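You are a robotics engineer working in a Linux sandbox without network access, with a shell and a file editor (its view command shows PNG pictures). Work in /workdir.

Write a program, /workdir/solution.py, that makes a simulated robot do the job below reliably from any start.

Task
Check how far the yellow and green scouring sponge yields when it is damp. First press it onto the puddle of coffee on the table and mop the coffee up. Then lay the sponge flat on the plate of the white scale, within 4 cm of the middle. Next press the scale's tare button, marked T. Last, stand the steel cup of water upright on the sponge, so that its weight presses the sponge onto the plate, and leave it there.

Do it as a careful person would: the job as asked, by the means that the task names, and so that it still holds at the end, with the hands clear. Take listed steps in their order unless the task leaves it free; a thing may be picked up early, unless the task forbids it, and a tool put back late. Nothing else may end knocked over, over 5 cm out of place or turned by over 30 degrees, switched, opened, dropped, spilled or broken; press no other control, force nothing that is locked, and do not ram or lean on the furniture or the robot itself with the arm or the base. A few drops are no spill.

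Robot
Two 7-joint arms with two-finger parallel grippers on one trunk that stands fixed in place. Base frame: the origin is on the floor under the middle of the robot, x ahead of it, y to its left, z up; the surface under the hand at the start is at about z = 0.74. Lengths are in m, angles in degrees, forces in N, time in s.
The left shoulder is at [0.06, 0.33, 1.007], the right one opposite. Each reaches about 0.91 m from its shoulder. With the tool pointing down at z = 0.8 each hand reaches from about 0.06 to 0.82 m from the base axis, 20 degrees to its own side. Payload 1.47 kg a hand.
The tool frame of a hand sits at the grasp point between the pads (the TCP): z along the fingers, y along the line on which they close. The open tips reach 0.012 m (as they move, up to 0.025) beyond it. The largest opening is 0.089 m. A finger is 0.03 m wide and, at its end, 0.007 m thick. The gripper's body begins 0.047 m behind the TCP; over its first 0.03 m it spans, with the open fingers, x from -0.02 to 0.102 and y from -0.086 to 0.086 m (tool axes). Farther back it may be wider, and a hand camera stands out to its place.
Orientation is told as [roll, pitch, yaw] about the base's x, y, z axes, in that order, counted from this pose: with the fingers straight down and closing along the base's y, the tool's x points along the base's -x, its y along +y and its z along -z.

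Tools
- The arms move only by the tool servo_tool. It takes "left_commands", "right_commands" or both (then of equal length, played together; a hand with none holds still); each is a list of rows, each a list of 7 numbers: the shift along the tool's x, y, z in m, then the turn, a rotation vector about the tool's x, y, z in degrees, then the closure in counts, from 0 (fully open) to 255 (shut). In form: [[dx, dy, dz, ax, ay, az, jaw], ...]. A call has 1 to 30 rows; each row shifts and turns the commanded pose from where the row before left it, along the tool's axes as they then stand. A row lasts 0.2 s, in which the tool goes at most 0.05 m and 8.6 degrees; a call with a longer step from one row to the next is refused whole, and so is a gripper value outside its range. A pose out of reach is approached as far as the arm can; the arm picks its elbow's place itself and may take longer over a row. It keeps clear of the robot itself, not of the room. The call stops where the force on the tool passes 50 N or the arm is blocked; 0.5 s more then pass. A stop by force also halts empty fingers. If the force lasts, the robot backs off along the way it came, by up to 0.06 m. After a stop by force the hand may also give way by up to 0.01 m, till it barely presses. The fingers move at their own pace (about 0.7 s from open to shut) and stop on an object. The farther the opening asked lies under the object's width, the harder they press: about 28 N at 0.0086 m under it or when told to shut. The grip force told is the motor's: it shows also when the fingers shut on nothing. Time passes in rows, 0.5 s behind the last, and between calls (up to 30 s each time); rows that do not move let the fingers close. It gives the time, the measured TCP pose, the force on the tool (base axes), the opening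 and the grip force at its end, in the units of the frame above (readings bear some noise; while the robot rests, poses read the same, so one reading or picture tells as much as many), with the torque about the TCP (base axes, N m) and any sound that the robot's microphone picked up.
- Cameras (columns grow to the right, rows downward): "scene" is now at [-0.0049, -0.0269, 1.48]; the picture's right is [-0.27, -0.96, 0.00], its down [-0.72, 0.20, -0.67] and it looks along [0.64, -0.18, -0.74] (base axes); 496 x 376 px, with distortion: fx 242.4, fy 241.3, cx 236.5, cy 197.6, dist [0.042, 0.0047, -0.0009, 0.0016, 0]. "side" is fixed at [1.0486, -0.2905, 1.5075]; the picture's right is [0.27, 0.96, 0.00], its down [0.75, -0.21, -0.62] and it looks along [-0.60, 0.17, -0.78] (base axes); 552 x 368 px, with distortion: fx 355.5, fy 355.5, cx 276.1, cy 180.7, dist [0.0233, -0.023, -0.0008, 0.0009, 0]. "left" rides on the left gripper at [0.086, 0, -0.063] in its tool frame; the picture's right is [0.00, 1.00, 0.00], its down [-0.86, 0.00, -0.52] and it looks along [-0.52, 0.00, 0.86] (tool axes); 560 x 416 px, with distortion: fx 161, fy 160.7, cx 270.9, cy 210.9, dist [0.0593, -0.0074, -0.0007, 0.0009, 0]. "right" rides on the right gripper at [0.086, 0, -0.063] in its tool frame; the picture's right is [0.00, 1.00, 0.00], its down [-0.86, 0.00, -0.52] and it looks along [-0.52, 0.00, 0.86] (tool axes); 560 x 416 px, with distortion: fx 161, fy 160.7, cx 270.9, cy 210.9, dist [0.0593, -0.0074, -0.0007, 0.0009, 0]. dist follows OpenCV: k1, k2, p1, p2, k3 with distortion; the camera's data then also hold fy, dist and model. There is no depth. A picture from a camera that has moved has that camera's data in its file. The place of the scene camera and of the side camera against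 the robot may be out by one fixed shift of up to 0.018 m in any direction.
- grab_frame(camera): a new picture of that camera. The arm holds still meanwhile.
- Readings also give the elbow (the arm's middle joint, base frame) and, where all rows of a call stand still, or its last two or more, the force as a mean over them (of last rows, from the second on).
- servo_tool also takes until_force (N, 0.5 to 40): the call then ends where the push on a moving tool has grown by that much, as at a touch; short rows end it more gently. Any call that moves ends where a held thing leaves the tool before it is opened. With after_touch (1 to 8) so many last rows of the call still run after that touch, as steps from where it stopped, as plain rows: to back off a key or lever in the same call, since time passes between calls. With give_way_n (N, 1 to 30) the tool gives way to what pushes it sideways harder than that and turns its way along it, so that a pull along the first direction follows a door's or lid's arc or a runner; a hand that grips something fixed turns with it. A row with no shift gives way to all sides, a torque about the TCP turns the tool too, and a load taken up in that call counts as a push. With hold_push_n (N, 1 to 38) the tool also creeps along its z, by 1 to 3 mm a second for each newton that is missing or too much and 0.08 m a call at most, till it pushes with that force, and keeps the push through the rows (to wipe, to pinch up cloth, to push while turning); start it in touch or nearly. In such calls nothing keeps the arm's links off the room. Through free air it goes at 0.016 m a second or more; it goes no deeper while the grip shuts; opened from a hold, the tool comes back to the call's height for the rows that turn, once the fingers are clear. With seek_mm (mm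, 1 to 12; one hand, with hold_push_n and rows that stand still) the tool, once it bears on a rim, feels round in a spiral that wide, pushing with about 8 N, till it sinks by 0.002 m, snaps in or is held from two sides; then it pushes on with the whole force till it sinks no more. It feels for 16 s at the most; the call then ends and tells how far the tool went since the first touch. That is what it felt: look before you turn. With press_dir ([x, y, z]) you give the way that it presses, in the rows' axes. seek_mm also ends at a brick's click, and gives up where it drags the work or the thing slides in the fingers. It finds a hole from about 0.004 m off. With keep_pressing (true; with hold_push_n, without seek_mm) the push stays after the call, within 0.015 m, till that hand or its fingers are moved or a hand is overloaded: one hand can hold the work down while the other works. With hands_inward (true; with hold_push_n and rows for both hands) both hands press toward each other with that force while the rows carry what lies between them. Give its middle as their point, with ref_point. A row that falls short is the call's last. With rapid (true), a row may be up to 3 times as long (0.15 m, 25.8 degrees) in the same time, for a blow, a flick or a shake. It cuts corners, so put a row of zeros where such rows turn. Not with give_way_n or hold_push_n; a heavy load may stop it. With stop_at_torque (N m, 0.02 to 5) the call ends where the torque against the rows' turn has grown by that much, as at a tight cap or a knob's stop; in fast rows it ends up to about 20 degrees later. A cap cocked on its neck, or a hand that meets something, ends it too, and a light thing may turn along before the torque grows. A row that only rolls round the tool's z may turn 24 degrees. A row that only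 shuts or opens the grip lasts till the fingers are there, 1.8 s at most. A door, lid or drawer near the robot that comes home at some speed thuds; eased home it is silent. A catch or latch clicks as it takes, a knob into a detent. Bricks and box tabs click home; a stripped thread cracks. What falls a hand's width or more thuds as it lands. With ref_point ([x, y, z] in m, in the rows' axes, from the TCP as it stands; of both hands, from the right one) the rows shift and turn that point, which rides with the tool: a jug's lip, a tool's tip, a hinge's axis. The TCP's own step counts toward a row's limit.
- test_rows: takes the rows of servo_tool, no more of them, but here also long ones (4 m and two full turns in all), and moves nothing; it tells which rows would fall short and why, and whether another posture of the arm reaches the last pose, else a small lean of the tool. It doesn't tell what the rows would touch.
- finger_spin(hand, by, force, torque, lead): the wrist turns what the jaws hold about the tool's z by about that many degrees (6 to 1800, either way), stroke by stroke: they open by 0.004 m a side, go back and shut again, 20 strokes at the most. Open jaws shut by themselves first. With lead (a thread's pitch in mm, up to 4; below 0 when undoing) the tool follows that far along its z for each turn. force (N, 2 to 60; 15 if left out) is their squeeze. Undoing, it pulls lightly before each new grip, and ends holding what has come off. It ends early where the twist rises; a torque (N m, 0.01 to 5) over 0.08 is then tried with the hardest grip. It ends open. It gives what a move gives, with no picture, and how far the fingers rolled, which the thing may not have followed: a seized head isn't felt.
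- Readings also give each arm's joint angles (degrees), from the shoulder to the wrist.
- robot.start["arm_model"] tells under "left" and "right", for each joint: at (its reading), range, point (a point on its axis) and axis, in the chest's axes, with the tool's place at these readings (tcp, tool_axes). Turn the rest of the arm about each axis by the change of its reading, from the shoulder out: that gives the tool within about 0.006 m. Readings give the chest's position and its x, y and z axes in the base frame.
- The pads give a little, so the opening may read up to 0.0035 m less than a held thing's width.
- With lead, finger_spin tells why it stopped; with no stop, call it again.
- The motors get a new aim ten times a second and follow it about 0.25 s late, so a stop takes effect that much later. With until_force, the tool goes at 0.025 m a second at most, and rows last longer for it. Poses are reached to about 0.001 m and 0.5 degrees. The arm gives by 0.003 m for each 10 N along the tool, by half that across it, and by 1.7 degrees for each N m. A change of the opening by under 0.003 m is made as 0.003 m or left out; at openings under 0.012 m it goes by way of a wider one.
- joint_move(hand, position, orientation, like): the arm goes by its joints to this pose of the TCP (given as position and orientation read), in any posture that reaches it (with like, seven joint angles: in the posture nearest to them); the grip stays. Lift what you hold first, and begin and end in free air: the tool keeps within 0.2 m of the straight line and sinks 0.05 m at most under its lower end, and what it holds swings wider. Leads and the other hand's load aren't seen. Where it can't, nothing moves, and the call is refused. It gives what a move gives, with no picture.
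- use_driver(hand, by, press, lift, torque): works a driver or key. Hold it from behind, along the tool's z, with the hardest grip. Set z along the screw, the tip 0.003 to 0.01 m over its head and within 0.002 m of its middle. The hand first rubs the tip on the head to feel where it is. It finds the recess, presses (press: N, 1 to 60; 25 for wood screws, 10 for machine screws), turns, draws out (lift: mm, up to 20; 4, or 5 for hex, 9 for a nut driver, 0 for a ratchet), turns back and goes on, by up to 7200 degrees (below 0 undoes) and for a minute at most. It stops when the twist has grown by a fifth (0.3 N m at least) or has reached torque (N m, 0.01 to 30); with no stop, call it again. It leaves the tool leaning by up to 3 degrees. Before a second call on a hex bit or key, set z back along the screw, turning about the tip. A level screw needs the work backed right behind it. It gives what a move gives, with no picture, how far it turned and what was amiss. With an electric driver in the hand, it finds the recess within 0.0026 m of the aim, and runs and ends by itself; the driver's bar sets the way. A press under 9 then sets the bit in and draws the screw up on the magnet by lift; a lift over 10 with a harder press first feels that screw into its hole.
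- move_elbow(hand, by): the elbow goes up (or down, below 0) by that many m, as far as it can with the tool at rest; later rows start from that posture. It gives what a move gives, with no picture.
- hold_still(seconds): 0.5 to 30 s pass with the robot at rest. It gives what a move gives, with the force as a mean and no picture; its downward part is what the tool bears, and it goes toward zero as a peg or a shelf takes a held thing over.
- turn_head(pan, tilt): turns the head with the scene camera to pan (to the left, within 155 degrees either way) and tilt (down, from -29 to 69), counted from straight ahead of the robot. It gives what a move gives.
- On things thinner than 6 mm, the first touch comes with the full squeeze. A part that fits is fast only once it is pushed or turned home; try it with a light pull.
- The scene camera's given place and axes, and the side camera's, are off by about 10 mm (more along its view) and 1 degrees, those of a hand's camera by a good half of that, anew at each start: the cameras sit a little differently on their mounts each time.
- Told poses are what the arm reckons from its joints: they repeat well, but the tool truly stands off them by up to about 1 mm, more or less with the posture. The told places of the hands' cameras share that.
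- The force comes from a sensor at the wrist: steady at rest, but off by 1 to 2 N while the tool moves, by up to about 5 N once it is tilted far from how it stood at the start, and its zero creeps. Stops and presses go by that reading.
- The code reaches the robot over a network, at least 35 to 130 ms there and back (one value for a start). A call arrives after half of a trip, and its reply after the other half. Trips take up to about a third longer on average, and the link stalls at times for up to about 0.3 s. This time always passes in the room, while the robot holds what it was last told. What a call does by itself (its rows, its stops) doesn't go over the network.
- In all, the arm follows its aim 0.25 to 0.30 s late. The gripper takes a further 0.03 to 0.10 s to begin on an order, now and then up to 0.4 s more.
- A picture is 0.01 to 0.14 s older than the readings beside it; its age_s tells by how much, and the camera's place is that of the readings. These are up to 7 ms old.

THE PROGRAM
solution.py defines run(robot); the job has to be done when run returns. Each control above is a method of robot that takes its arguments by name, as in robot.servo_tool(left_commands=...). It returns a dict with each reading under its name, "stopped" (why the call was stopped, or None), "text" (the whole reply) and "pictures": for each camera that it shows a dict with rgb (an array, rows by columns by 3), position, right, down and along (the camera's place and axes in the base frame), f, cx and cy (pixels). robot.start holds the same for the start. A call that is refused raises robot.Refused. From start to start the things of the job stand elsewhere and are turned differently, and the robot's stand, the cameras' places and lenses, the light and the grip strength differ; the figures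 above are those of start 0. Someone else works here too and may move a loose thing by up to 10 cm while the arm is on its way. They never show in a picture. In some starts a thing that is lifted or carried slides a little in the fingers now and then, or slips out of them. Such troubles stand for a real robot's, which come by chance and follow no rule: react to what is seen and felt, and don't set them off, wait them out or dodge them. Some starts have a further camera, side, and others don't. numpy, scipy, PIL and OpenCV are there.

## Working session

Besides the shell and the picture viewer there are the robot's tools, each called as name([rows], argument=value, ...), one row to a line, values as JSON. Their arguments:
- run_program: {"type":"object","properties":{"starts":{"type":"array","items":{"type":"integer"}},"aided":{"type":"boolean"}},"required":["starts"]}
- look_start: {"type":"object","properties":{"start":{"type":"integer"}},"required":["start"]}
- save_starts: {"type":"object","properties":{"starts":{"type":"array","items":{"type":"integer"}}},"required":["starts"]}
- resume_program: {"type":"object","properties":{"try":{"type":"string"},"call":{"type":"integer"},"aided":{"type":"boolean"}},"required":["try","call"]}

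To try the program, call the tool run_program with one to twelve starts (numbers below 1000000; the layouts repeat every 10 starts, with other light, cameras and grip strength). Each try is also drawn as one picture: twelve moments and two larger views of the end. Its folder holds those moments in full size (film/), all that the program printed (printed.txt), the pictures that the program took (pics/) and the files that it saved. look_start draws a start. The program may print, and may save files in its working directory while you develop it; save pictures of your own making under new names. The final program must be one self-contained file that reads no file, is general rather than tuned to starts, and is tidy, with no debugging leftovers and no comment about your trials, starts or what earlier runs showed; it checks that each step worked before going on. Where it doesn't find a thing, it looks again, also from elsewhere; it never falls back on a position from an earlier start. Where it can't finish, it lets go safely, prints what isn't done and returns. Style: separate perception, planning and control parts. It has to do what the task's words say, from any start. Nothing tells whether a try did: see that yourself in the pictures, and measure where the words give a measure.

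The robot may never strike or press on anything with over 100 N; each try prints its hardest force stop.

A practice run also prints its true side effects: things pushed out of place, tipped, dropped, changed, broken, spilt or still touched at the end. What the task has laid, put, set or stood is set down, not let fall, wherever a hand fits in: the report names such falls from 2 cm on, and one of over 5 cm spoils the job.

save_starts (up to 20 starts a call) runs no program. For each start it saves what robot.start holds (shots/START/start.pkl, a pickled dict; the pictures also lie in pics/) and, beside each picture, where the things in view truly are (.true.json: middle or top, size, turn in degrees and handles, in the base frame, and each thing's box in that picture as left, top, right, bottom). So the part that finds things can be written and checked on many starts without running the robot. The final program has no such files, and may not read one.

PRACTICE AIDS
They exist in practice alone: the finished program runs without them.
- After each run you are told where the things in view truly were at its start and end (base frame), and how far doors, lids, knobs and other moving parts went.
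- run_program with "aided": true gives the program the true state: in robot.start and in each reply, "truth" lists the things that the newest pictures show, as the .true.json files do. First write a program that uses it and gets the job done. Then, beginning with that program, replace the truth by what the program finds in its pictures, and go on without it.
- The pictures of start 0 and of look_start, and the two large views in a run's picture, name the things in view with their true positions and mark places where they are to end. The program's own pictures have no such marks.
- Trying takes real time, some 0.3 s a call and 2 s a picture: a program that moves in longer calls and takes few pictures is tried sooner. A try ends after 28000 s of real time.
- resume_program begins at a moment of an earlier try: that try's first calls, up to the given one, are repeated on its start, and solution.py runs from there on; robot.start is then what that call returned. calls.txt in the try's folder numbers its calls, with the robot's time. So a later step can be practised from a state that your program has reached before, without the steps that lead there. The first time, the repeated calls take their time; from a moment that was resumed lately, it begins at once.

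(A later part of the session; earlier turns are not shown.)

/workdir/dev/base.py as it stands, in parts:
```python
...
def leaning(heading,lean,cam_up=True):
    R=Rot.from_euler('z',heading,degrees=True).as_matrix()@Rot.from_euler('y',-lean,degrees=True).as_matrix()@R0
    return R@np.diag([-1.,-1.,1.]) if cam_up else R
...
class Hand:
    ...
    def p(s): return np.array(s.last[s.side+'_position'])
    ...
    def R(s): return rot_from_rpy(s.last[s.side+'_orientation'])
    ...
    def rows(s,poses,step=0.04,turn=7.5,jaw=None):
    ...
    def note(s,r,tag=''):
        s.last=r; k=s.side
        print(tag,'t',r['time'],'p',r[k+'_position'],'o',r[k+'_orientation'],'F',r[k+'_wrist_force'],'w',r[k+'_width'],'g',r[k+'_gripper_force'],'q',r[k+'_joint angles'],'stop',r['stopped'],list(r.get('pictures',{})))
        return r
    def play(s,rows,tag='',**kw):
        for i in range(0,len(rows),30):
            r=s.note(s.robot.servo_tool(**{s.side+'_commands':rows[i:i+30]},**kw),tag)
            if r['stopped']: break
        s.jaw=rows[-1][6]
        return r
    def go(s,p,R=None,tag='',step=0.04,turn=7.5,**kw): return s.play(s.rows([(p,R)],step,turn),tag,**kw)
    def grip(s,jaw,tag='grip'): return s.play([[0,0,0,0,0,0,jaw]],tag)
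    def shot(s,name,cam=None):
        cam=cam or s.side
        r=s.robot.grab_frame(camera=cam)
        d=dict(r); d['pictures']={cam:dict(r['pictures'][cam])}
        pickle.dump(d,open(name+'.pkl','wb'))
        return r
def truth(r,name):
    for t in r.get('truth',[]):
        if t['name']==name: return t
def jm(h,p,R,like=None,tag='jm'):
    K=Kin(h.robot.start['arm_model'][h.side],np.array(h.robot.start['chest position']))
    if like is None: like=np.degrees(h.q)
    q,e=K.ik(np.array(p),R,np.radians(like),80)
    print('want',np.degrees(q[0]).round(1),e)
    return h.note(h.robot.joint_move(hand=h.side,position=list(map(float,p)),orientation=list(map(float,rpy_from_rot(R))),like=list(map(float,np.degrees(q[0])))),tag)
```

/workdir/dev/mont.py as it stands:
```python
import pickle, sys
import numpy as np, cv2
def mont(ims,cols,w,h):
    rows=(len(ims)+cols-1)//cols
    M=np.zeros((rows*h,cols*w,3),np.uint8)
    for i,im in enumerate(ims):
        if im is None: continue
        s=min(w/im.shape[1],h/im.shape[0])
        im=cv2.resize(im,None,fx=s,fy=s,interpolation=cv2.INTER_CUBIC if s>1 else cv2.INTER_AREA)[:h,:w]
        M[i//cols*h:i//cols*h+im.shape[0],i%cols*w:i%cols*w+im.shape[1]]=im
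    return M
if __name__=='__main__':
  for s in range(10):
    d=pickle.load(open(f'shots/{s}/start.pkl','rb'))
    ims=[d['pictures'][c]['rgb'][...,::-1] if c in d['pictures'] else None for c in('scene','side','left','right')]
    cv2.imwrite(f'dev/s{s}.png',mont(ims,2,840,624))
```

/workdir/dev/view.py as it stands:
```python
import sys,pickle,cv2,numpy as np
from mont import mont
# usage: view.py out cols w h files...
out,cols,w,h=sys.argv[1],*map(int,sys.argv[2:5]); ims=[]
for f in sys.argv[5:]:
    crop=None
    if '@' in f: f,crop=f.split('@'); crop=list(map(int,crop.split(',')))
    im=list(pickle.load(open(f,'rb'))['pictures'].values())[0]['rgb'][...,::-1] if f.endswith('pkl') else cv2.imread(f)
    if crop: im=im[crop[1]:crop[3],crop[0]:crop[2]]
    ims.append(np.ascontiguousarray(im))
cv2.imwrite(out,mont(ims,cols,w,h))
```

```bash
cd /workdir; cat > dev/e3.py <<'E'
def sp(r):
    t=truth(r,'sponge'); print('   sponge',t and (t['centre'],t['corners'],t['top_z']))
def cp(r):
    t=truth(r,'steel cup'); print('   cup',t and (t['centre'],t['tilt'],t['foot_top_z']))
def run(robot):
    L=Hand(robot,'left',None); R=Hand(robot,'right',None)
    t=truth(robot.start,'sponge'); c=np.array(t['centre']); k=np.array(t['corners'])
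    pan=np.array(truth(robot.start,'packing scale pan')['top']); but=np.array(truth(robot.start,'packing scale tare button')['handles'][0]); cup=np.array(truth(robot.start,'steel cup')['centre'])
    e=[k[1]-k[0],k[2]-k[1]]; e=max(e,key=lambda v:np.hypot(*v[:2])); yaw=(np.degrees(np.arctan2(e[1],e[0]))+90)%180-90
    r=jm(L,[0.45,0.45,1.12],leaning(15,0),[-15,0,0,110,0,70,0]); 
    r=jm(L,[0.62,0.24,0.87],leaning(-70,20),[0,30,0,110,0,70,-80]); 
    R.last=r
    R.go([R.p[0]-0.03,R.p[1],1.13],tag='up')
    jm(R,[0.5,-0.1,1.08],leaning(20,25),[25,-10,0,120,0,45,0])
    R.shot('a')
    G=leaning(yaw,35)
    R.go([c[0],c[1],0.87],G,tag='over')
    R.go([c[0]-0.003,c[1],0.772],G,tag='down',step=0.02,until_force=8)
    R.grip(120)
    R.go(R.p+[0,0,0.05],G,tag='lift',step=0.02); sp(R.shot('e'))
    G=leaning(20,35); P=np.array([0.55,0.03,0]); s=np.array([-np.sin(.35),np.cos(.35),0]); f=np.array([np.cos(.35),np.sin(.35),0])
    R.go(P+[0,0,0.80],G,tag='to puddle')
    R.go(P+[0,0,0.765],G,tag='press',step=0.005,until_force=4)
    R.note(robot.hold_still(seconds=1),'hold')
    P[2]=R.p[2]-0.001
    R.play(R.rows([(P+0.03*s,G),(P-0.03*s,G),(P-0.03*s+0.015*f,G),(P+0.03*s+0.015*f,G)],step=0.008),'wipe'); sp(R.shot('g'))
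    R.play(R.rows([(P+0.03*s-0.015*f,G),(P-0.03*s-0.015*f,G),(P,G)],step=0.008),'wipe')
    R.go(P+[0,0,0.05],G,tag='lift',step=0.02)
    R.go([0.6,-0.08,0.88],G,tag='aside'); sp(R.shot('h'))
    G=leaning(17,35); f=np.array([np.cos(.3),np.sin(.3),0])
    R.go(pan-0.004*f+[0,0,0.06],G,tag='over scale'); sp(R.shot('i'))
    R.go(pan-0.004*f+[0,0,0.025],G,tag='lay',step=0.005,until_force=3)
    R.grip(0)
    R.go(R.p+[0,0,0.06],G,tag='up'); r=R.shot('j'); sp(r); sc=np.array(truth(r,'sponge')['centre'])
    R.grip(255)
    tip=G@np.array([-0.015,0,0.025])
    R.go(but-tip+[0,0,0.05],G,tag='over button'); R.shot('k')
    R.go(but-tip+[0,0,0.008],G,tag='over button')
    R.go(but-tip+[0,0,-0.008],G,tag='press',step=0.002,until_force=5); R.shot('l'); R.shot('l_l','left')
    R.go(R.p+[0,0,0.08],G,tag='up'); R.grip(0); R.shot('m')
    R.go([0.78,-0.22,0.97],leaning(-25,35),tag='fw')
    G=leaning(-45,35); f=np.array([.707,-.707,0])
    R.go([0.80,-0.28,0.92],G,tag='fw')
    R.note(robot.move_elbow(hand='right',by=-0.03),'elbow')
    g=np.array([cup[0],cup[1],0.826-0.014])+0.008*f
    R.go(g+[0,0,0.06],G,tag='over cup'); R.shot('n')
    R.go(g,G,tag='down',step=0.01,until_force=6); R.shot('o'); R.shot('o_s','side')
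    R.grip(40); R.grip(90); cp(R.shot('p'))
    R.go(g+[0,0,0.07],G,tag='lift',step=0.01); cp(R.shot('q'))
    R.note(robot.hold_still(seconds=1),'hold')
    G=leaning(10,35); f=np.array([np.cos(.1745),np.sin(.1745),0])
    g=np.array([sc[0],sc[1],0.79+0.064])+0.008*f
    R.go(g+[0,0,0.028],G,tag='carry',step=0.012,turn=3); cp(R.shot('r')); R.shot('r_l','left')
    for dz in (0.004,0.001,-0.001,-0.003):
        R.go(g+[0,0,dz],G,tag='lower',step=0.004)
        R.note(robot.hold_still(seconds=0.5),'hold')
    cp(R.shot('s'))
    R.grip(40); R.grip(0)
    R.go(g+[0,0,0.06]-0.02*f,G,tag='up',step=0.01); r=R.shot('t'); cp(r); sp(r); R.shot('t_l','left')
    R.go([0.62,-0.1,0.98],G,tag='away'); R.shot('u'); R.shot('u_s','side')
E
cat dev/base.py dev/e3.py > solution.py
```

```text
(no output)
```

run_program(starts=[0], aided=true)

```text
start 0: the program ran to its end; ended at 87 s after 69 calls; force stops 0; side effects: none; picture: runs/005_start0/film.png
truly, at the start (base frame, m): sponge middle [0.443, -0.099, 0.756]; packing scale pan top [0.798, -0.09, 0.758], turned -90.0 degrees; packing scale tare button middle [0.694, -0.145, 0.759], slid to -0.0 (shut 0.0, open 0.002); steel cup middle [0.8, -0.3, 0.787], turned -90.0 degrees; white kettle lid middle [0.603, -0.37, 0.963], turned to -0.0 degrees (shut 0.0, open 82.0); white kettle middle [0.577, -0.36, 0.862], turned 160.0 degrees; white kettle switch middle [0.588, -0.261, 0.786], turned to 0.0 degrees (shut 0.0, open 14.0); kettle base middle [0.607, -0.371, 0.759], turned 160.0 degrees; wicker tray middle [0.67, -0.365, 0.767], turned -90.0 degrees; kettle base cord middle [0.698, -0.498, 0.824]; kettle base plug middle [0.75, -0.538, 0.93], turned -180.0 degrees
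truly, at the end (base frame, m): sponge middle [0.798, -0.09, 0.774]; packing scale pan top [0.798, -0.09, 0.758], turned -90.0 degrees; packing scale tare button middle [0.694, -0.145, 0.759], slid to -0.0 (shut 0.0, open 0.002); steel cup middle [0.798, -0.088, 0.829], turned -35.0 degrees; white kettle switch middle [0.588, -0.261, 0.786], turned to 0.0 degrees (shut 0.0, open 14.0); polishing pad middle [0.79, 0.08, 0.757], turned -90.0 degrees; white kettle lid middle [0.603, -0.37, 0.963], turned to -0.0 degrees (shut 0.0, open 82.0); packing scale middle [0.78, -0.09, 0.749], turned -90.0 degrees; white kettle middle [0.577, -0.36, 0.862], turned 160.0 degrees; kettle base middle [0.607, -0.371, 0.759], turned 160.0 degrees; wicker tray middle [0.67, -0.365, 0.767], turned -90.0 degrees; kettle base cord middle [0.698, -0.498, 0.824]
truly, parts that move: packing scale tare button slides from 0 (shut) to 2 (open) mm: -0 at the start, -0 to 1.5 on the way, -0 at the end; white kettle lid turns from 0 (shut) to 82 (open) degrees: -0 at the start, -0 to -0 on the way, -0 at the end; white kettle switch turns from 0 (shut) to 14 (open) degrees: 0 at the start, 0 to 0 on the way, 0 at the end
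18, 0.896])
hold t 67.1 p [0.8053, -0.3047, 0.8818] o [0.0, 35.0, 135.0] F [-0.1, 0.0, -1.4] w 0.0727 g 27.9 q [-19.9, 58.7, 52.0, 68.2, -81.7, 67.4, 88.0] stop None []
carry t 71.5 p [0.8059, -0.0884, 0.8815] o [0.1, 35.0, -170.1] F [0.9, 0.4, -1.2] w 0.0727 g 28.1 q [-15.8, 66.3, 62.1, 69.6, -82.6, 47.5, 46.3] stop None []
   cup ([0.799, -0.09, 0.857], 0, [0.817, 0.896])
lower t 73.4 p [0.8061, -0.0896, 0.8579] o [0.1, 35.0, -170.2] F [0.7, 0.0, -1.5] w 0.0727 g 27.5 q [-15.4, 67.8, 60.2, 69.8, -83.9, 45.4, 47.7] stop None []
hold t 74.5 p [0.8061, -0.0894, 0.8584] o [0.1, 35.1, -170.2] F [0.6, 0.0, -1.5] w 0.0727 g 27.7 q [-15.4, 67.7, 60.2, 69.8, -83.9, 45.4, 47.7] stop None []
lower t 75.3 p [0.8055, -0.0884, 0.855] o [0.1, 35.1, -169.7] F [0.5, -0.2, -1.3] w 0.0727 g 27.8 q [-15.5, 67.9, 60.1, 70.0, -84.0, 44.8, 47.5] stop None []
hold t 76.3 p [0.8056, -0.0884, 0.8545] o [0.1, 35.1, -169.7] F [0.6, -0.1, -1.4] w 0.0727 g 27.8 q [-15.4, 68.0, 60.0, 70.0, -84.0, 44.8, 47.5] stop None []
lower t 77.1 p [0.8058, -0.0884, 0.8537] o [-0.2, 34.7, -169.8] F [0.9, -0.3, 0.2] w 0.0727 g 28.1 q [-15.3, 68.3, 60.2, 69.5, -83.4, 45.2, 46.9] stop None []
hold t 78.2 p [0.8057, -0.0884, 0.8535] o [-0.1, 34.7, -169.8] F [0.9, -0.2, 0.6] w 0.0727 g 27.6 q [-15.3, 68.2, 60.2, 69.5, -83.5, 45.2, 46.9] stop None []
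lower t 79.0 p [0.8054, -0.0879, 0.8526] o [0.1, 35.1, -170.1] F [0.5, 0.2, 2.9] w 0.0731 g 27.1 q [-15.1, 68.0, 59.7, 69.9, -84.2, 44.8, 48.1] stop None []
hold t 80.1 p [0.8057, -0.0882, 0.8524] o [-0.1, 35.1, -170.2] F [0.2, 0.5, 3.3] w 0.0731 g 26.9 q [-15.2, 68.1, 59.7, 69.8, -84.1, 44.7, 48.1] stop None []
   cup ([0.799, -0.09, 0.828], 1, [0.788, 0.868])
grip t 82.4 p [0.8052, -0.0883, 0.8525] o [0.0, 35.0, -170.2] F [0.9, 0.0, 0.1] w 0.0756 g 0.1 q [-15.2, 67.9, 59.6, 70.0, -84.1, 44.8, 48.2] stop None []
grip t 83.4 p [0.8052, -0.0883, 0.8525] o [0.0, 35.0, -170.2] F [0.7, 0.1, 0.2] w 0.0886 g 0.0 q [-15.2, 67.9, 59.6, 70.0, -84.1, 44.8, 48.2] stop None []
up t 85.4 p [0.7875, -0.0928, 0.9122] o [0.0, 35.0, -170.2] F [0.8, -0.3, 0.1] w 0.0886 g 0.0 q [-19.2, 60.3, 62.7, 75.9, -79.2, 47.6, 47.5] stop None []
   cup ([0.798, -0.088, 0.829], 0, [0.789, 0.868])
   sponge ([0.798, -0.09, 0.774], [[0.85, -0.106, 0.761], [0.832, -0.048, 0.761], [0.747, -0.075, 0.761], [0.764, -0.132, 0.761]], 0.79)
away t 87.1 p [0.6193, -0.1014, 0.9789] o [-0.2, 35.1, -170.0] F [0.6, -0.3, -0.1] w 0.0886 g 0.0 q [-50.1, 36.4, 84.9, 115.5, -73.2, 44.2, 61.4] stop None []
```

```bash
cd /workdir/runs/005_start0; sed -n 10,52p printed.txt | sed 's/ o \[[^]]*\]//; s/stop None \[\]//' | cut -c1-190; python3 ../../dev/view.py ../../dev/v.png 4 480 356 h.pkl j.pkl k.pkl l_l.pkl@130,60,430,283 m.pkl o.pkl p.pkl r.pkl r_l.pkl@130,60,430,283 t.pkl u.pkl o_s.pkl
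```

```text
grip t 18.8 p [0.4397, -0.0987, 0.7724] F [-0.7, -0.9, 3.6] w 0.0497 g 6.5 q [-15.5, 17.6, 45.7, 143.3, -115.3, 24.8, 127.7] 
lift t 20.2 p [0.44, -0.1001, 0.821] F [1.0, -0.5, -0.1] w 0.049 g 5.8 q [-17.6, 5.0, 46.0, 145.6, -100.2, 14.7, 115.4] 
   sponge ([0.445, -0.099, 0.802], [[0.492, -0.124, 0.789], [0.483, -0.062, 0.789], [0.397, -0.074, 0.79], [0.406, -0.136, 0.79]], 0.819)
to puddle t 21.9 p [0.5495, 0.0306, 0.7996] F [0.6, -0.1, 0.1] w 0.049 g 5.1 q [-5.4, 38.6, 44.4, 114.5, -95.9, 28.0, 90.6] 
press t 24.0 p [0.5505, 0.0311, 0.7735] F [0.3, -0.4, 2.1] w 0.0493 g 6.0 q [-3.5, 42.0, 42.0, 113.2, -103.2, 28.0, 96.6] stop stopped in row 7 (right hand): the force on the tool changed by
hold t 25.6 p [0.5503, 0.0299, 0.7731] F [0.8, 0.3, 2.6] w 0.0493 g 6.1 q [-3.6, 42.0, 42.0, 113.3, -103.4, 27.9, 96.8] 
wipe t 30.6 p [0.5549, 0.062, 0.7722] F [1.3, -2.2, 3.4] w 0.0493 g 6.0 q [1.3, 45.0, 41.4, 108.1, -98.6, 30.5, 92.9] 
   sponge ([0.56, 0.063, 0.756], [[0.612, 0.049, 0.744], [0.591, 0.107, 0.769], [0.508, 0.076, 0.769], [0.529, 0.019, 0.744]], 0.772)
wipe t 34.6 p [0.549, 0.0305, 0.7723] F [0.4, -2.0, 3.0] w 0.0493 g 6.5 q [-3.1, 41.8, 41.5, 113.4, -102.9, 27.6, 96.6] 
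lift t 35.8 p [0.5504, 0.0301, 0.8209] F [0.4, 0.0, 0.0] w 0.049 g 5.3 q [-6.1, 35.2, 44.6, 115.5, -91.9, 26.3, 87.9] 
aside t 37.2 p [0.5995, -0.0782, 0.8806] F [0.7, -0.2, 0.7] w 0.049 g 5.4 q [-26.6, 26.0, 50.3, 121.1, -73.9, 17.2, 61.9] 
   sponge ([0.605, -0.077, 0.861], [[0.656, -0.092, 0.848], [0.635, -0.033, 0.848], [0.553, -0.063, 0.849], [0.575, -0.122, 0.849]], 0.878)
over scale t 39.2 p [0.7942, -0.093, 0.8174] F [0.6, -0.4, -0.3] w 0.049 g 5.1 q [-11.5, 62.0, 42.7, 74.9, -68.6, 29.0, 39.3] 
   sponge ([0.799, -0.091, 0.798], [[0.85, -0.108, 0.785], [0.832, -0.049, 0.785], [0.748, -0.074, 0.786], [0.767, -0.134, 0.786]], 0.815)
lay t 41.4 p [0.7952, -0.0918, 0.7917] F [0.4, -0.4, 1.9] w 0.0493 g 5.9 q [-9.9, 64.3, 40.2, 73.5, -70.0, 26.6, 40.9] stop stopped in row 7 (right hand): the force on the tool changed by as
grip t 42.5 p [0.7948, -0.0919, 0.7914] F [0.7, -0.2, 0.1] w 0.0889 g 0.0 q [-9.9, 64.3, 40.1, 73.7, -70.1, 26.6, 41.0] 
up t 43.5 p [0.7937, -0.0918, 0.8512] F [0.4, 0.1, 0.0] w 0.0889 g 0.1 q [-12.0, 58.4, 43.8, 75.9, -64.8, 30.9, 37.1] 
   sponge ([0.798, -0.09, 0.774], [[0.85, -0.106, 0.761], [0.832, -0.048, 0.761], [0.747, -0.075, 0.761], [0.764, -0.132, 0.761]], 0.79)
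grip t 45.0 p [0.7941, -0.092, 0.8515] F [0.8, 0.0, 0.0] w 0.0 g 23.0 q [-12.0, 58.4, 43.8, 75.8, -64.8, 30.9, 37.1] 
over button t 46.2 p [0.6926, -0.1461, 0.8397] F [1.0, 0.1, 0.7] w 0.0 g 23.0 q [-24.7, 40.6, 41.4, 106.5, -75.9, 17.0, 54.1] 
over button t 47.3 p [0.6926, -0.1444, 0.7986] F [0.7, 0.3, 0.4] w 0.0 g 22.4 q [-20.3, 44.7, 35.7, 104.1, -83.5, 13.9, 60.7] 
press t 49.8 p [0.6922, -0.1459, 0.787] F [0.3, -0.2, 2.2] w 0.0 g 21.9 q [-19.1, 45.6, 34.1, 103.4, -86.0, 13.4, 63.7] stop stopped in row 9 (right hand): the force on the tool changed by a
up t 51.3 p [0.6914, -0.1461, 0.8664] F [1.0, -0.1, 0.2] w 0.0 g 23.1 q [-26.3, 37.2, 43.7, 107.8, -68.3, 18.2, 48.0] 
grip t 52.7 p [0.6915, -0.1459, 0.8665] F [0.8, -0.3, 0.3] w 0.0889 g 0.0 q [-26.2, 37.3, 43.7, 107.8, -68.3, 18.2, 48.1] 
fw t 54.7 p [0.7807, -0.2205, 0.9695] F [0.6, -0.7, 0.4] w 0.0889 g 0.1 q [-11.8, 39.4, 36.8, 78.3, -58.4, 52.6, 68.9] 
fw t 55.9 p [0.8007, -0.2777, 0.9215] F [-0.2, -0.2, 0.4] w 0.0889 g 0.0 q [-5.9, 47.9, 28.5, 67.5, -59.5, 60.1, 83.2] 
elbow t 57.1 p [0.8006, -0.2785, 0.9202] F [0.5, -0.4, 0.2] w 0.0889 g 0.0 q [-17.5, 56.2, 53.6, 66.5, -79.4, 71.3, 87.0] 
over cup t 58.1 p [0.8057, -0.3065, 0.8721] F [0.2, -0.4, 0.3] w 0.0889 g 0.1 q [-20.3, 59.8, 52.3, 68.4, -82.9, 67.1, 88.6] 
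down t 61.1 p [0.8055, -0.3057, 0.8118] F [0.7, -0.4, 0.4] w 0.0889 g 0.0 q [-18.8, 63.9, 48.1, 68.9, -85.5, 62.6, 92.6] 
grip t 62.3 p [0.8056, -0.3055, 0.812] F [0.6, -0.6, 0.4] w 0.0749 g 0.0 q [-18.8, 63.9, 48.2, 68.9, -85.5, 62.6, 92.6] 
grip t 63.3 p [0.8056, -0.3054, 0.8122] F [0.5, -0.4, 0.6] w 0.0727 g 27.7 q [-18.8, 63.9, 48.2, 68.9, -85.5, 62.6, 92.6] 
   cup ([0.8, -0.3, 0.787], 0, [0.748, 0.826])
lift t 65.4 p [0.8052, -0.3043, 0.8821] F [0.0, -0.5, -1.7] w 0.0727 g 27.9 q [-19.9, 58.7, 52.0, 68.2, -81.7, 67.4, 88.0] 
   cup ([0.8, -0.299, 0.857], 0, [0.818, 0.896])
hold t 67.1 p [0.8053, -0.3047, 0.8818] F [-0.1, 0.0, -1.4] w 0.0727 g 27.9 q [-19.9, 58.7, 52.0, 68.2, -81.7, 67.4, 88.0] 
carry t 71.5 p [0.8059, -0.0884, 0.8815] F [0.9, 0.4, -1.2] w 0.0727 g 28.1 q [-15.8, 66.3, 62.1, 69.6, -82.6, 47.5, 46.3] 
   cup ([0.799, -0.09, 0.857], 0, [0.817, 0.896])
lower t 73.4 p [0.8061, -0.0896, 0.8579] F [0.7, 0.0, -1.5] w 0.0727 g 27.5 q [-15.4, 67.8, 60.2, 69.8, -83.9, 45.4, 47.7] 
hold t 74.5 p [0.8061, -0.0894, 0.8584] F [0.6, 0.0, -1.5] w 0.0727 g 27.7 q [-15.4, 67.7, 60.2, 69.8, -83.9, 45.4, 47.7] 
lower t 75.3 p [0.8055, -0.0884, 0.855] F [0.5, -0.2, -1.3] w 0.0727 g 27.8 q [-15.5, 67.9, 60.1, 70.0, -84.0, 44.8, 47.5] 
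hold t 76.3 p [0.8056, -0.0884, 0.8545] F [0.6, -0.1, -1.4] w 0.0727 g 27.8 q [-15.4, 68.0, 60.0, 70.0, -84.0, 44.8, 47.5] 
lower t 77.1 p [0.8058, -0.0884, 0.8537] F [0.9, -0.3, 0.2] w 0.0727 g 28.1 q [-15.3, 68.3, 60.2, 69.5, -83.4, 45.2, 46.9] 
hold t 78.2 p [0.8057, -0.0884, 0.8535] F [0.9, -0.2, 0.6] w 0.0727 g 27.6 q [-15.3, 68.2, 60.2, 69.5, -83.5, 45.2, 46.9] 
```

View /workdir/dev/v.png

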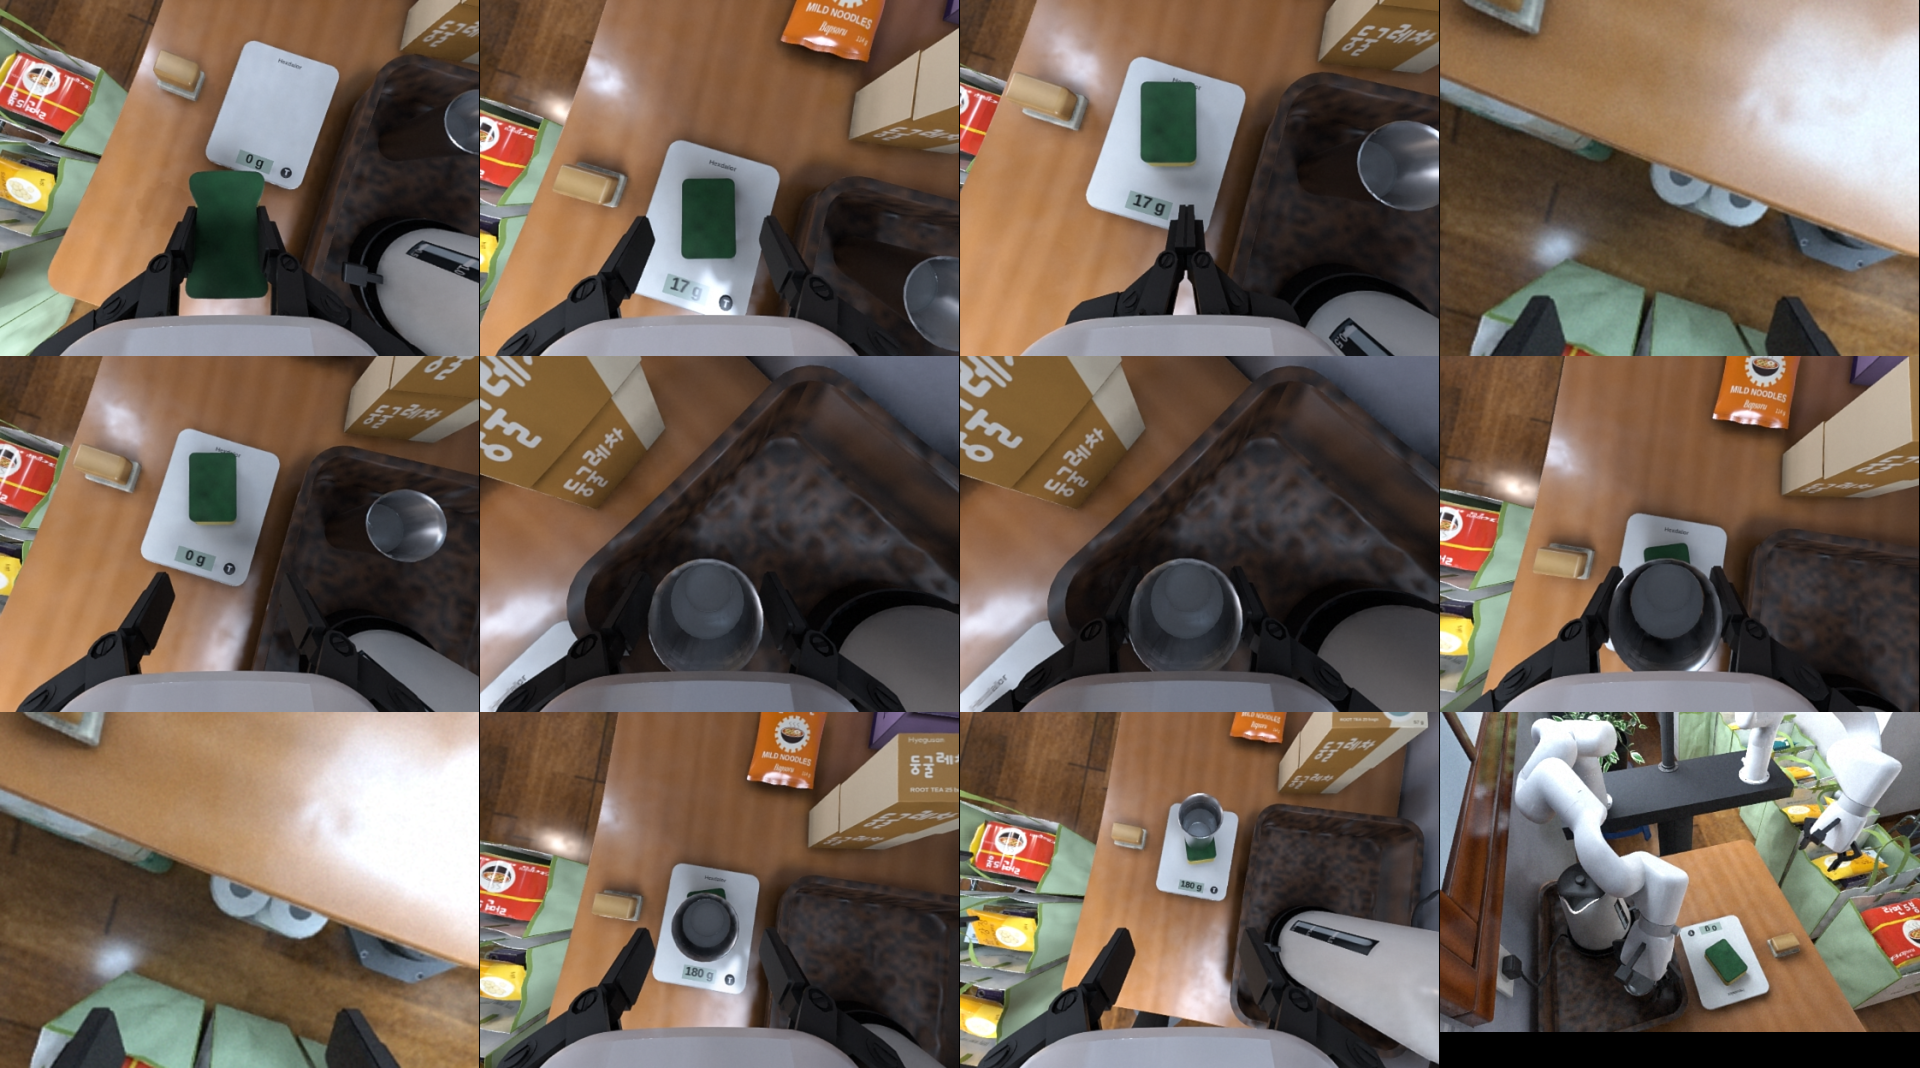

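```bash
cd /workdir; cat > dev/e4.py <<'E'
def run(robot):
    L=Hand(robot,'left',None); R=Hand(robot,'right',None)
    t=truth(robot.start,'sponge'); c=np.array(t['centre']); k=np.array(t['corners'])
    pan=np.array(truth(robot.start,'packing scale pan')['top'])
    e=[k[1]-k[0],k[2]-k[1]]; e=max(e,key=lambda v:np.hypot(*v[:2])); yaw=(np.degrees(np.arctan2(e[1],e[0]))+90)%180-90
    r=jm(L,[0.45,0.45,1.12],leaning(15,0),[-15,0,0,110,0,70,0]); 
    R.last=r
    R.go([R.p[0]-0.03,R.p[1],1.13],tag='up')
    jm(R,[0.5,-0.1,1.08],leaning(20,25),[25,-10,0,120,0,45,0])
    G=leaning(yaw,35)
    R.go([c[0],c[1],0.87],G,tag='over')
    R.go([c[0]-0.003,c[1],0.772],G,tag='down',step=0.02,until_force=8)
    R.grip(120)
    R.go(R.p+[0,0,0.05],G,tag='lift',step=0.02)
    G=leaning(20,35); P=np.array([0.55,0.03,0]); s=np.array([-np.sin(.35),np.cos(.35),0]); f=np.array([np.cos(.35),np.sin(.35),0])
    V=np.array([0.45,-0.005,0.81])
    R.go(V,G); R.shot('w0')
    for i in range(1,6):
        P[2]=0
        R.go(P+[0,0,0.79],G,tag='to puddle')
        R.go(P+[0,0,0.765],G,tag='press',step=0.005,until_force=4)
        P[2]=R.p[2]-0.001*(1 if i<4 else 3)
        if i>1:
          R.play(R.rows([(P+0.03*s,G),(P-0.03*s,G),(P-0.03*s+0.015*f,G),(P+0.03*s+0.015*f,G),(P+0.03*s-0.015*f,G),(P-0.03*s-0.015*f,G),(P,G)],step=0.008),'wipe')
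        R.go(P+[0,0,0.035],G,tag='lift',step=0.02)
        R.go(V,G); R.shot('w%d'%i)
    R.note(robot.hold_still(seconds=30),'hold'); R.shot('w6')
    G=leaning(17,35); f=np.array([np.cos(.3),np.sin(.3),0])
    R.go(pan-0.004*f+[0,0,0.06],G,tag='over scale')
    R.go(pan-0.004*f+[0,0,0.025],G,tag='lay',step=0.005,until_force=3)
    R.grip(0)
    R.go(R.p+[-0.05,0,0.06],G,tag='up'); r=R.shot('w7')
E
cat dev/base.py dev/e4.py > solution.py
```

```text
(no output)
```

run_program(starts=[10], aided=true)

```text
start 10: the program ran to its end; ended at 119 s after 49 calls; force stops 0; side effects: none; picture: runs/006_start10/film.png
truly, at the start (base frame, m): sponge middle [0.443, -0.099, 0.756]; packing scale pan top [0.798, -0.09, 0.758], turned -90.0 degrees; packing scale tare button middle [0.694, -0.145, 0.759], slid to -0.0 (shut 0.0, open 0.002); steel cup middle [0.8, -0.3, 0.787], turned -90.0 degrees; white kettle lid middle [0.603, -0.37, 0.963], turned to -0.0 degrees (shut 0.0, open 82.0); white kettle middle [0.577, -0.36, 0.862], turned 160.0 degrees; white kettle switch middle [0.588, -0.261, 0.786], turned to 0.0 degrees (shut 0.0, open 14.0); kettle base middle [0.607, -0.371, 0.759], turned 160.0 degrees; polishing pad middle [0.79, 0.08, 0.757], turned -90.0 degrees; wicker tray middle [0.67, -0.365, 0.767], turned -90.0 degrees; packing scale middle [0.78, -0.09, 0.749], turned -90.0 degrees
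truly, at the end (base frame, m): sponge middle [0.797, -0.089, 0.774]; packing scale pan top [0.798, -0.09, 0.758], turned -90.0 degrees; packing scale tare button middle [0.694, -0.145, 0.759], slid to -0.0 (shut 0.0, open 0.002); steel cup middle [0.8, -0.3, 0.787], turned -90.0 degrees; packing scale middle [0.78, -0.09, 0.749], turned -90.0 degrees; polishing pad middle [0.79, 0.08, 0.757], turned -90.0 degrees; white kettle switch middle [0.588, -0.261, 0.786], turned to 0.0 degrees (shut 0.0, open 14.0); wicker tray middle [0.67, -0.365, 0.767], turned -90.0 degrees; white kettle middle [0.577, -0.36, 0.862], turned 160.0 degrees; kettle base middle [0.607, -0.371, 0.759], turned 160.0 degrees; white kettle lid middle [0.603, -0.37, 0.963], turned to -0.0 degrees (shut 0.0, open 82.0); root tea box middle [1.008, -0.33, 0.837], turned -83.0 degrees; root tea box middle [1.011, -0.328, 0.772], turned -83.0 degrees; kettle base cord middle [0.698, -0.498, 0.824]; mild noodle pack middle [1.148, -0.182, 0.758], turned -91.0 degrees; kettle base plug middle [0.75, -0.538, 0.93], turned -180.0 degrees
truly, parts that move: packing scale tare button slides from 0 (shut) to 2 (open) mm: -0 at the start, -0 to -0 on the way, -0 at the end; white kettle lid turns from 0 (shut) to 82 (open) degrees: -0 at the start, -0 to -0 on the way, -0 at the end; white kettle switch turns from 0 (shut) to 14 (open) degrees: 0 at the start, 0 to 0 on the way, 0 at the end
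pe t 64.7 p [0.5498, 0.0281, 0.7725] o [0.3, 35.1, -160.0] F [-0.4, -1.9, 2.7] w 0.0498 g 6.7 q [-2.9, 41.5, 41.1, 113.4, -102.3, 27.6, 96.2] stop None []
lift t 65.7 p [0.5491, 0.0315, 0.8047] o [-0.1, 34.7, -159.6] F [0.2, 0.1, -0.7] w 0.049 g 5.4 q [-4.6, 37.2, 43.2, 114.7, -94.5, 26.6, 89.8] stop None []
 t 66.9 p [0.4507, -0.0059, 0.8103] o [-0.1, 35.1, -160.1] F [0.1, 0.3, -1.0] w 0.049 g 5.4 q [-8.9, 20.6, 47.0, 134.1, -102.2, 21.9, 107.7] stop None []
to puddle t 68.3 p [0.55, 0.0304, 0.7898] o [-0.1, 34.9, -160.1] F [0.0, 0.2, -0.7] w 0.049 g 5.2 q [-3.9, 39.4, 42.4, 114.0, -98.2, 27.1, 92.9] stop None []
press t 70.0 p [0.5505, 0.0304, 0.7741] o [0.2, 35.4, -159.9] F [-0.5, -0.1, 1.7] w 0.049 g 6.0 q [-2.6, 41.4, 41.0, 113.2, -102.5, 27.5, 96.4] stop stopped in row 5 (right hand): the force on the tool changed by as much as was asked; the commanded pose now lies on the row's line, as far along as the tool got []
wipe t 76.6 p [0.5339, 0.0275, 0.7725] o [-0.4, 35.1, -160.1] F [-0.6, 2.1, 3.2] w 0.0498 g 6.6 q [-3.2, 39.8, 41.5, 116.1, -104.0, 27.0, 99.2] stop None []
wipe t 78.9 p [0.5501, 0.0284, 0.7721] o [0.2, 35.0, -160.2] F [-0.3, -2.2, 3.5] w 0.0498 g 6.1 q [-2.4, 41.3, 40.5, 113.3, -101.9, 27.3, 96.2] stop None []
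lift t 79.9 p [0.5497, 0.031, 0.8045] o [-0.3, 34.5, -160.1] F [0.1, 0.0, -0.7] w 0.049 g 5.9 q [-4.3, 37.2, 42.7, 114.6, -94.0, 26.3, 89.8] stop None []
 t 81.2 p [0.45, -0.0055, 0.8088] o [-0.2, 35.4, -160.0] F [0.0, 0.5, -0.6] w 0.049 g 5.6 q [-8.2, 20.7, 46.3, 134.1, -103.6, 21.8, 109.1] stop None []
hold t 111.8 p [0.4499, -0.0058, 0.8088] o [-0.2, 35.3, -160.0] F [0.2, 0.3, -0.2] w 0.049 g 5.1 q [-8.2, 20.6, 46.3, 134.2, -103.4, 21.8, 108.9] stop None []
over scale t 114.2 p [0.7948, -0.0916, 0.8199] o [0.1, 34.8, -162.9] F [-0.3, 0.1, 0.2] w 0.049 g 5.6 q [-11.1, 61.7, 42.4, 74.6, -67.8, 29.1, 38.8] stop None []
lay t 116.4 p [0.7942, -0.0896, 0.7925] o [0.2, 35.0, -162.9] F [0.1, -0.1, 1.0] w 0.049 g 5.7 q [-10.3, 64.7, 41.4, 73.5, -71.7, 27.5, 41.6] stop stopped in row 8 (right hand): the force on the tool changed by as much as was asked; the commanded pose now lies on the row's line, as far along as the tool got []
grip t 117.5 p [0.7944, -0.0906, 0.793] o [0.2, 35.0, -162.9] F [0.3, 0.2, -0.3] w 0.0889 g 0.1 q [-10.4, 64.6, 41.4, 73.7, -71.6, 27.4, 41.6] stop None []
up t 118.7 p [0.7439, -0.0903, 0.8525] o [0.0, 35.2, -163.1] F [-0.2, 0.4, 0.1] w 0.0889 g 0.2 q [-16.2, 50.1, 43.7, 90.3, -70.5, 26.5, 47.4] stop None []
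```

```bash
cd /workdir/runs/006_start10; C=@170,70,370,220; python3 ../../dev/view.py ../../dev/v.png 4 400 300 w0.pkl$C w1.pkl$C w2.pkl$C w3.pkl$C w4.pkl$C w5.pkl$C w6.pkl$C w7.pkl
```

```text
(no output)
```

View /workdir/dev/v.png

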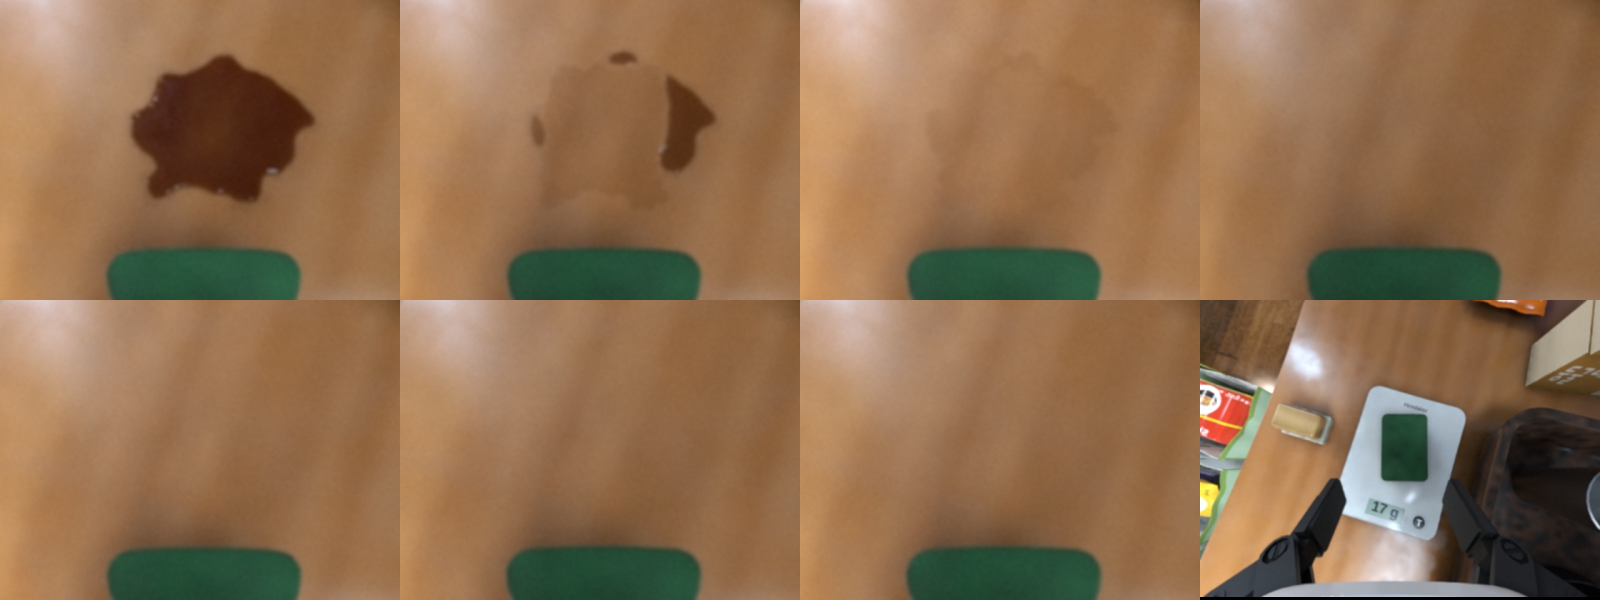

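```bash
cd /workdir; cat > dev/e5.py <<'E'
def run(robot):
    import builtins,io,contextlib
    buf=io.StringIO()
    with contextlib.redirect_stdout(buf): go(robot)
    open('log.txt','w').write(buf.getvalue())
def go(robot):
    L=Hand(robot,'left',None); R=Hand(robot,'right',None)
    pan=np.array(truth(robot.start,'packing scale pan')['top'])
    r=jm(L,[0.42,0.50,1.12],leaning(15,0),[-15,0,0,110,0,70,0]); 
    R.last=r
    R.go([R.p[0]-0.03,R.p[1],1.13],tag='up')
    out=[]
    def shot():
        r=robot.grab_frame(camera='right'); out.append(dict(pic=dict(r['pictures']['right']),read={k:v for k,v in R.last.items() if k not in('pictures','truth','text')},truth=r['truth']))
    jm(R,[0.45,-0.05,1.08],leaning(30,25),[30,-10,0,120,0,45,0]); shot()
    for p,h,l in [([0.60,0.06,1.07],65,30),([0.68,-0.10,1.07],10,50),([0.60,-0.15,1.10],10,5),([0.62,-0.24,1.10],-40,25)]:
        R.go(p,leaning(h,l)); shot()
    R.go([0.62,-0.05,1.05],leaning(20,30))
    for d,h,l in [([-0.13,0.07,0.16],-20,30),([-0.12,0.03,0.12],20,45),([-0.13,0.02,0.14],70,25)]:
        R.go(pan+d,leaning(h,l)); shot()
    pickle.dump(out,open('survey.pkl','wb'))
E
cat dev/base.py dev/e5.py > solution.py
```

```text
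(no output)
```

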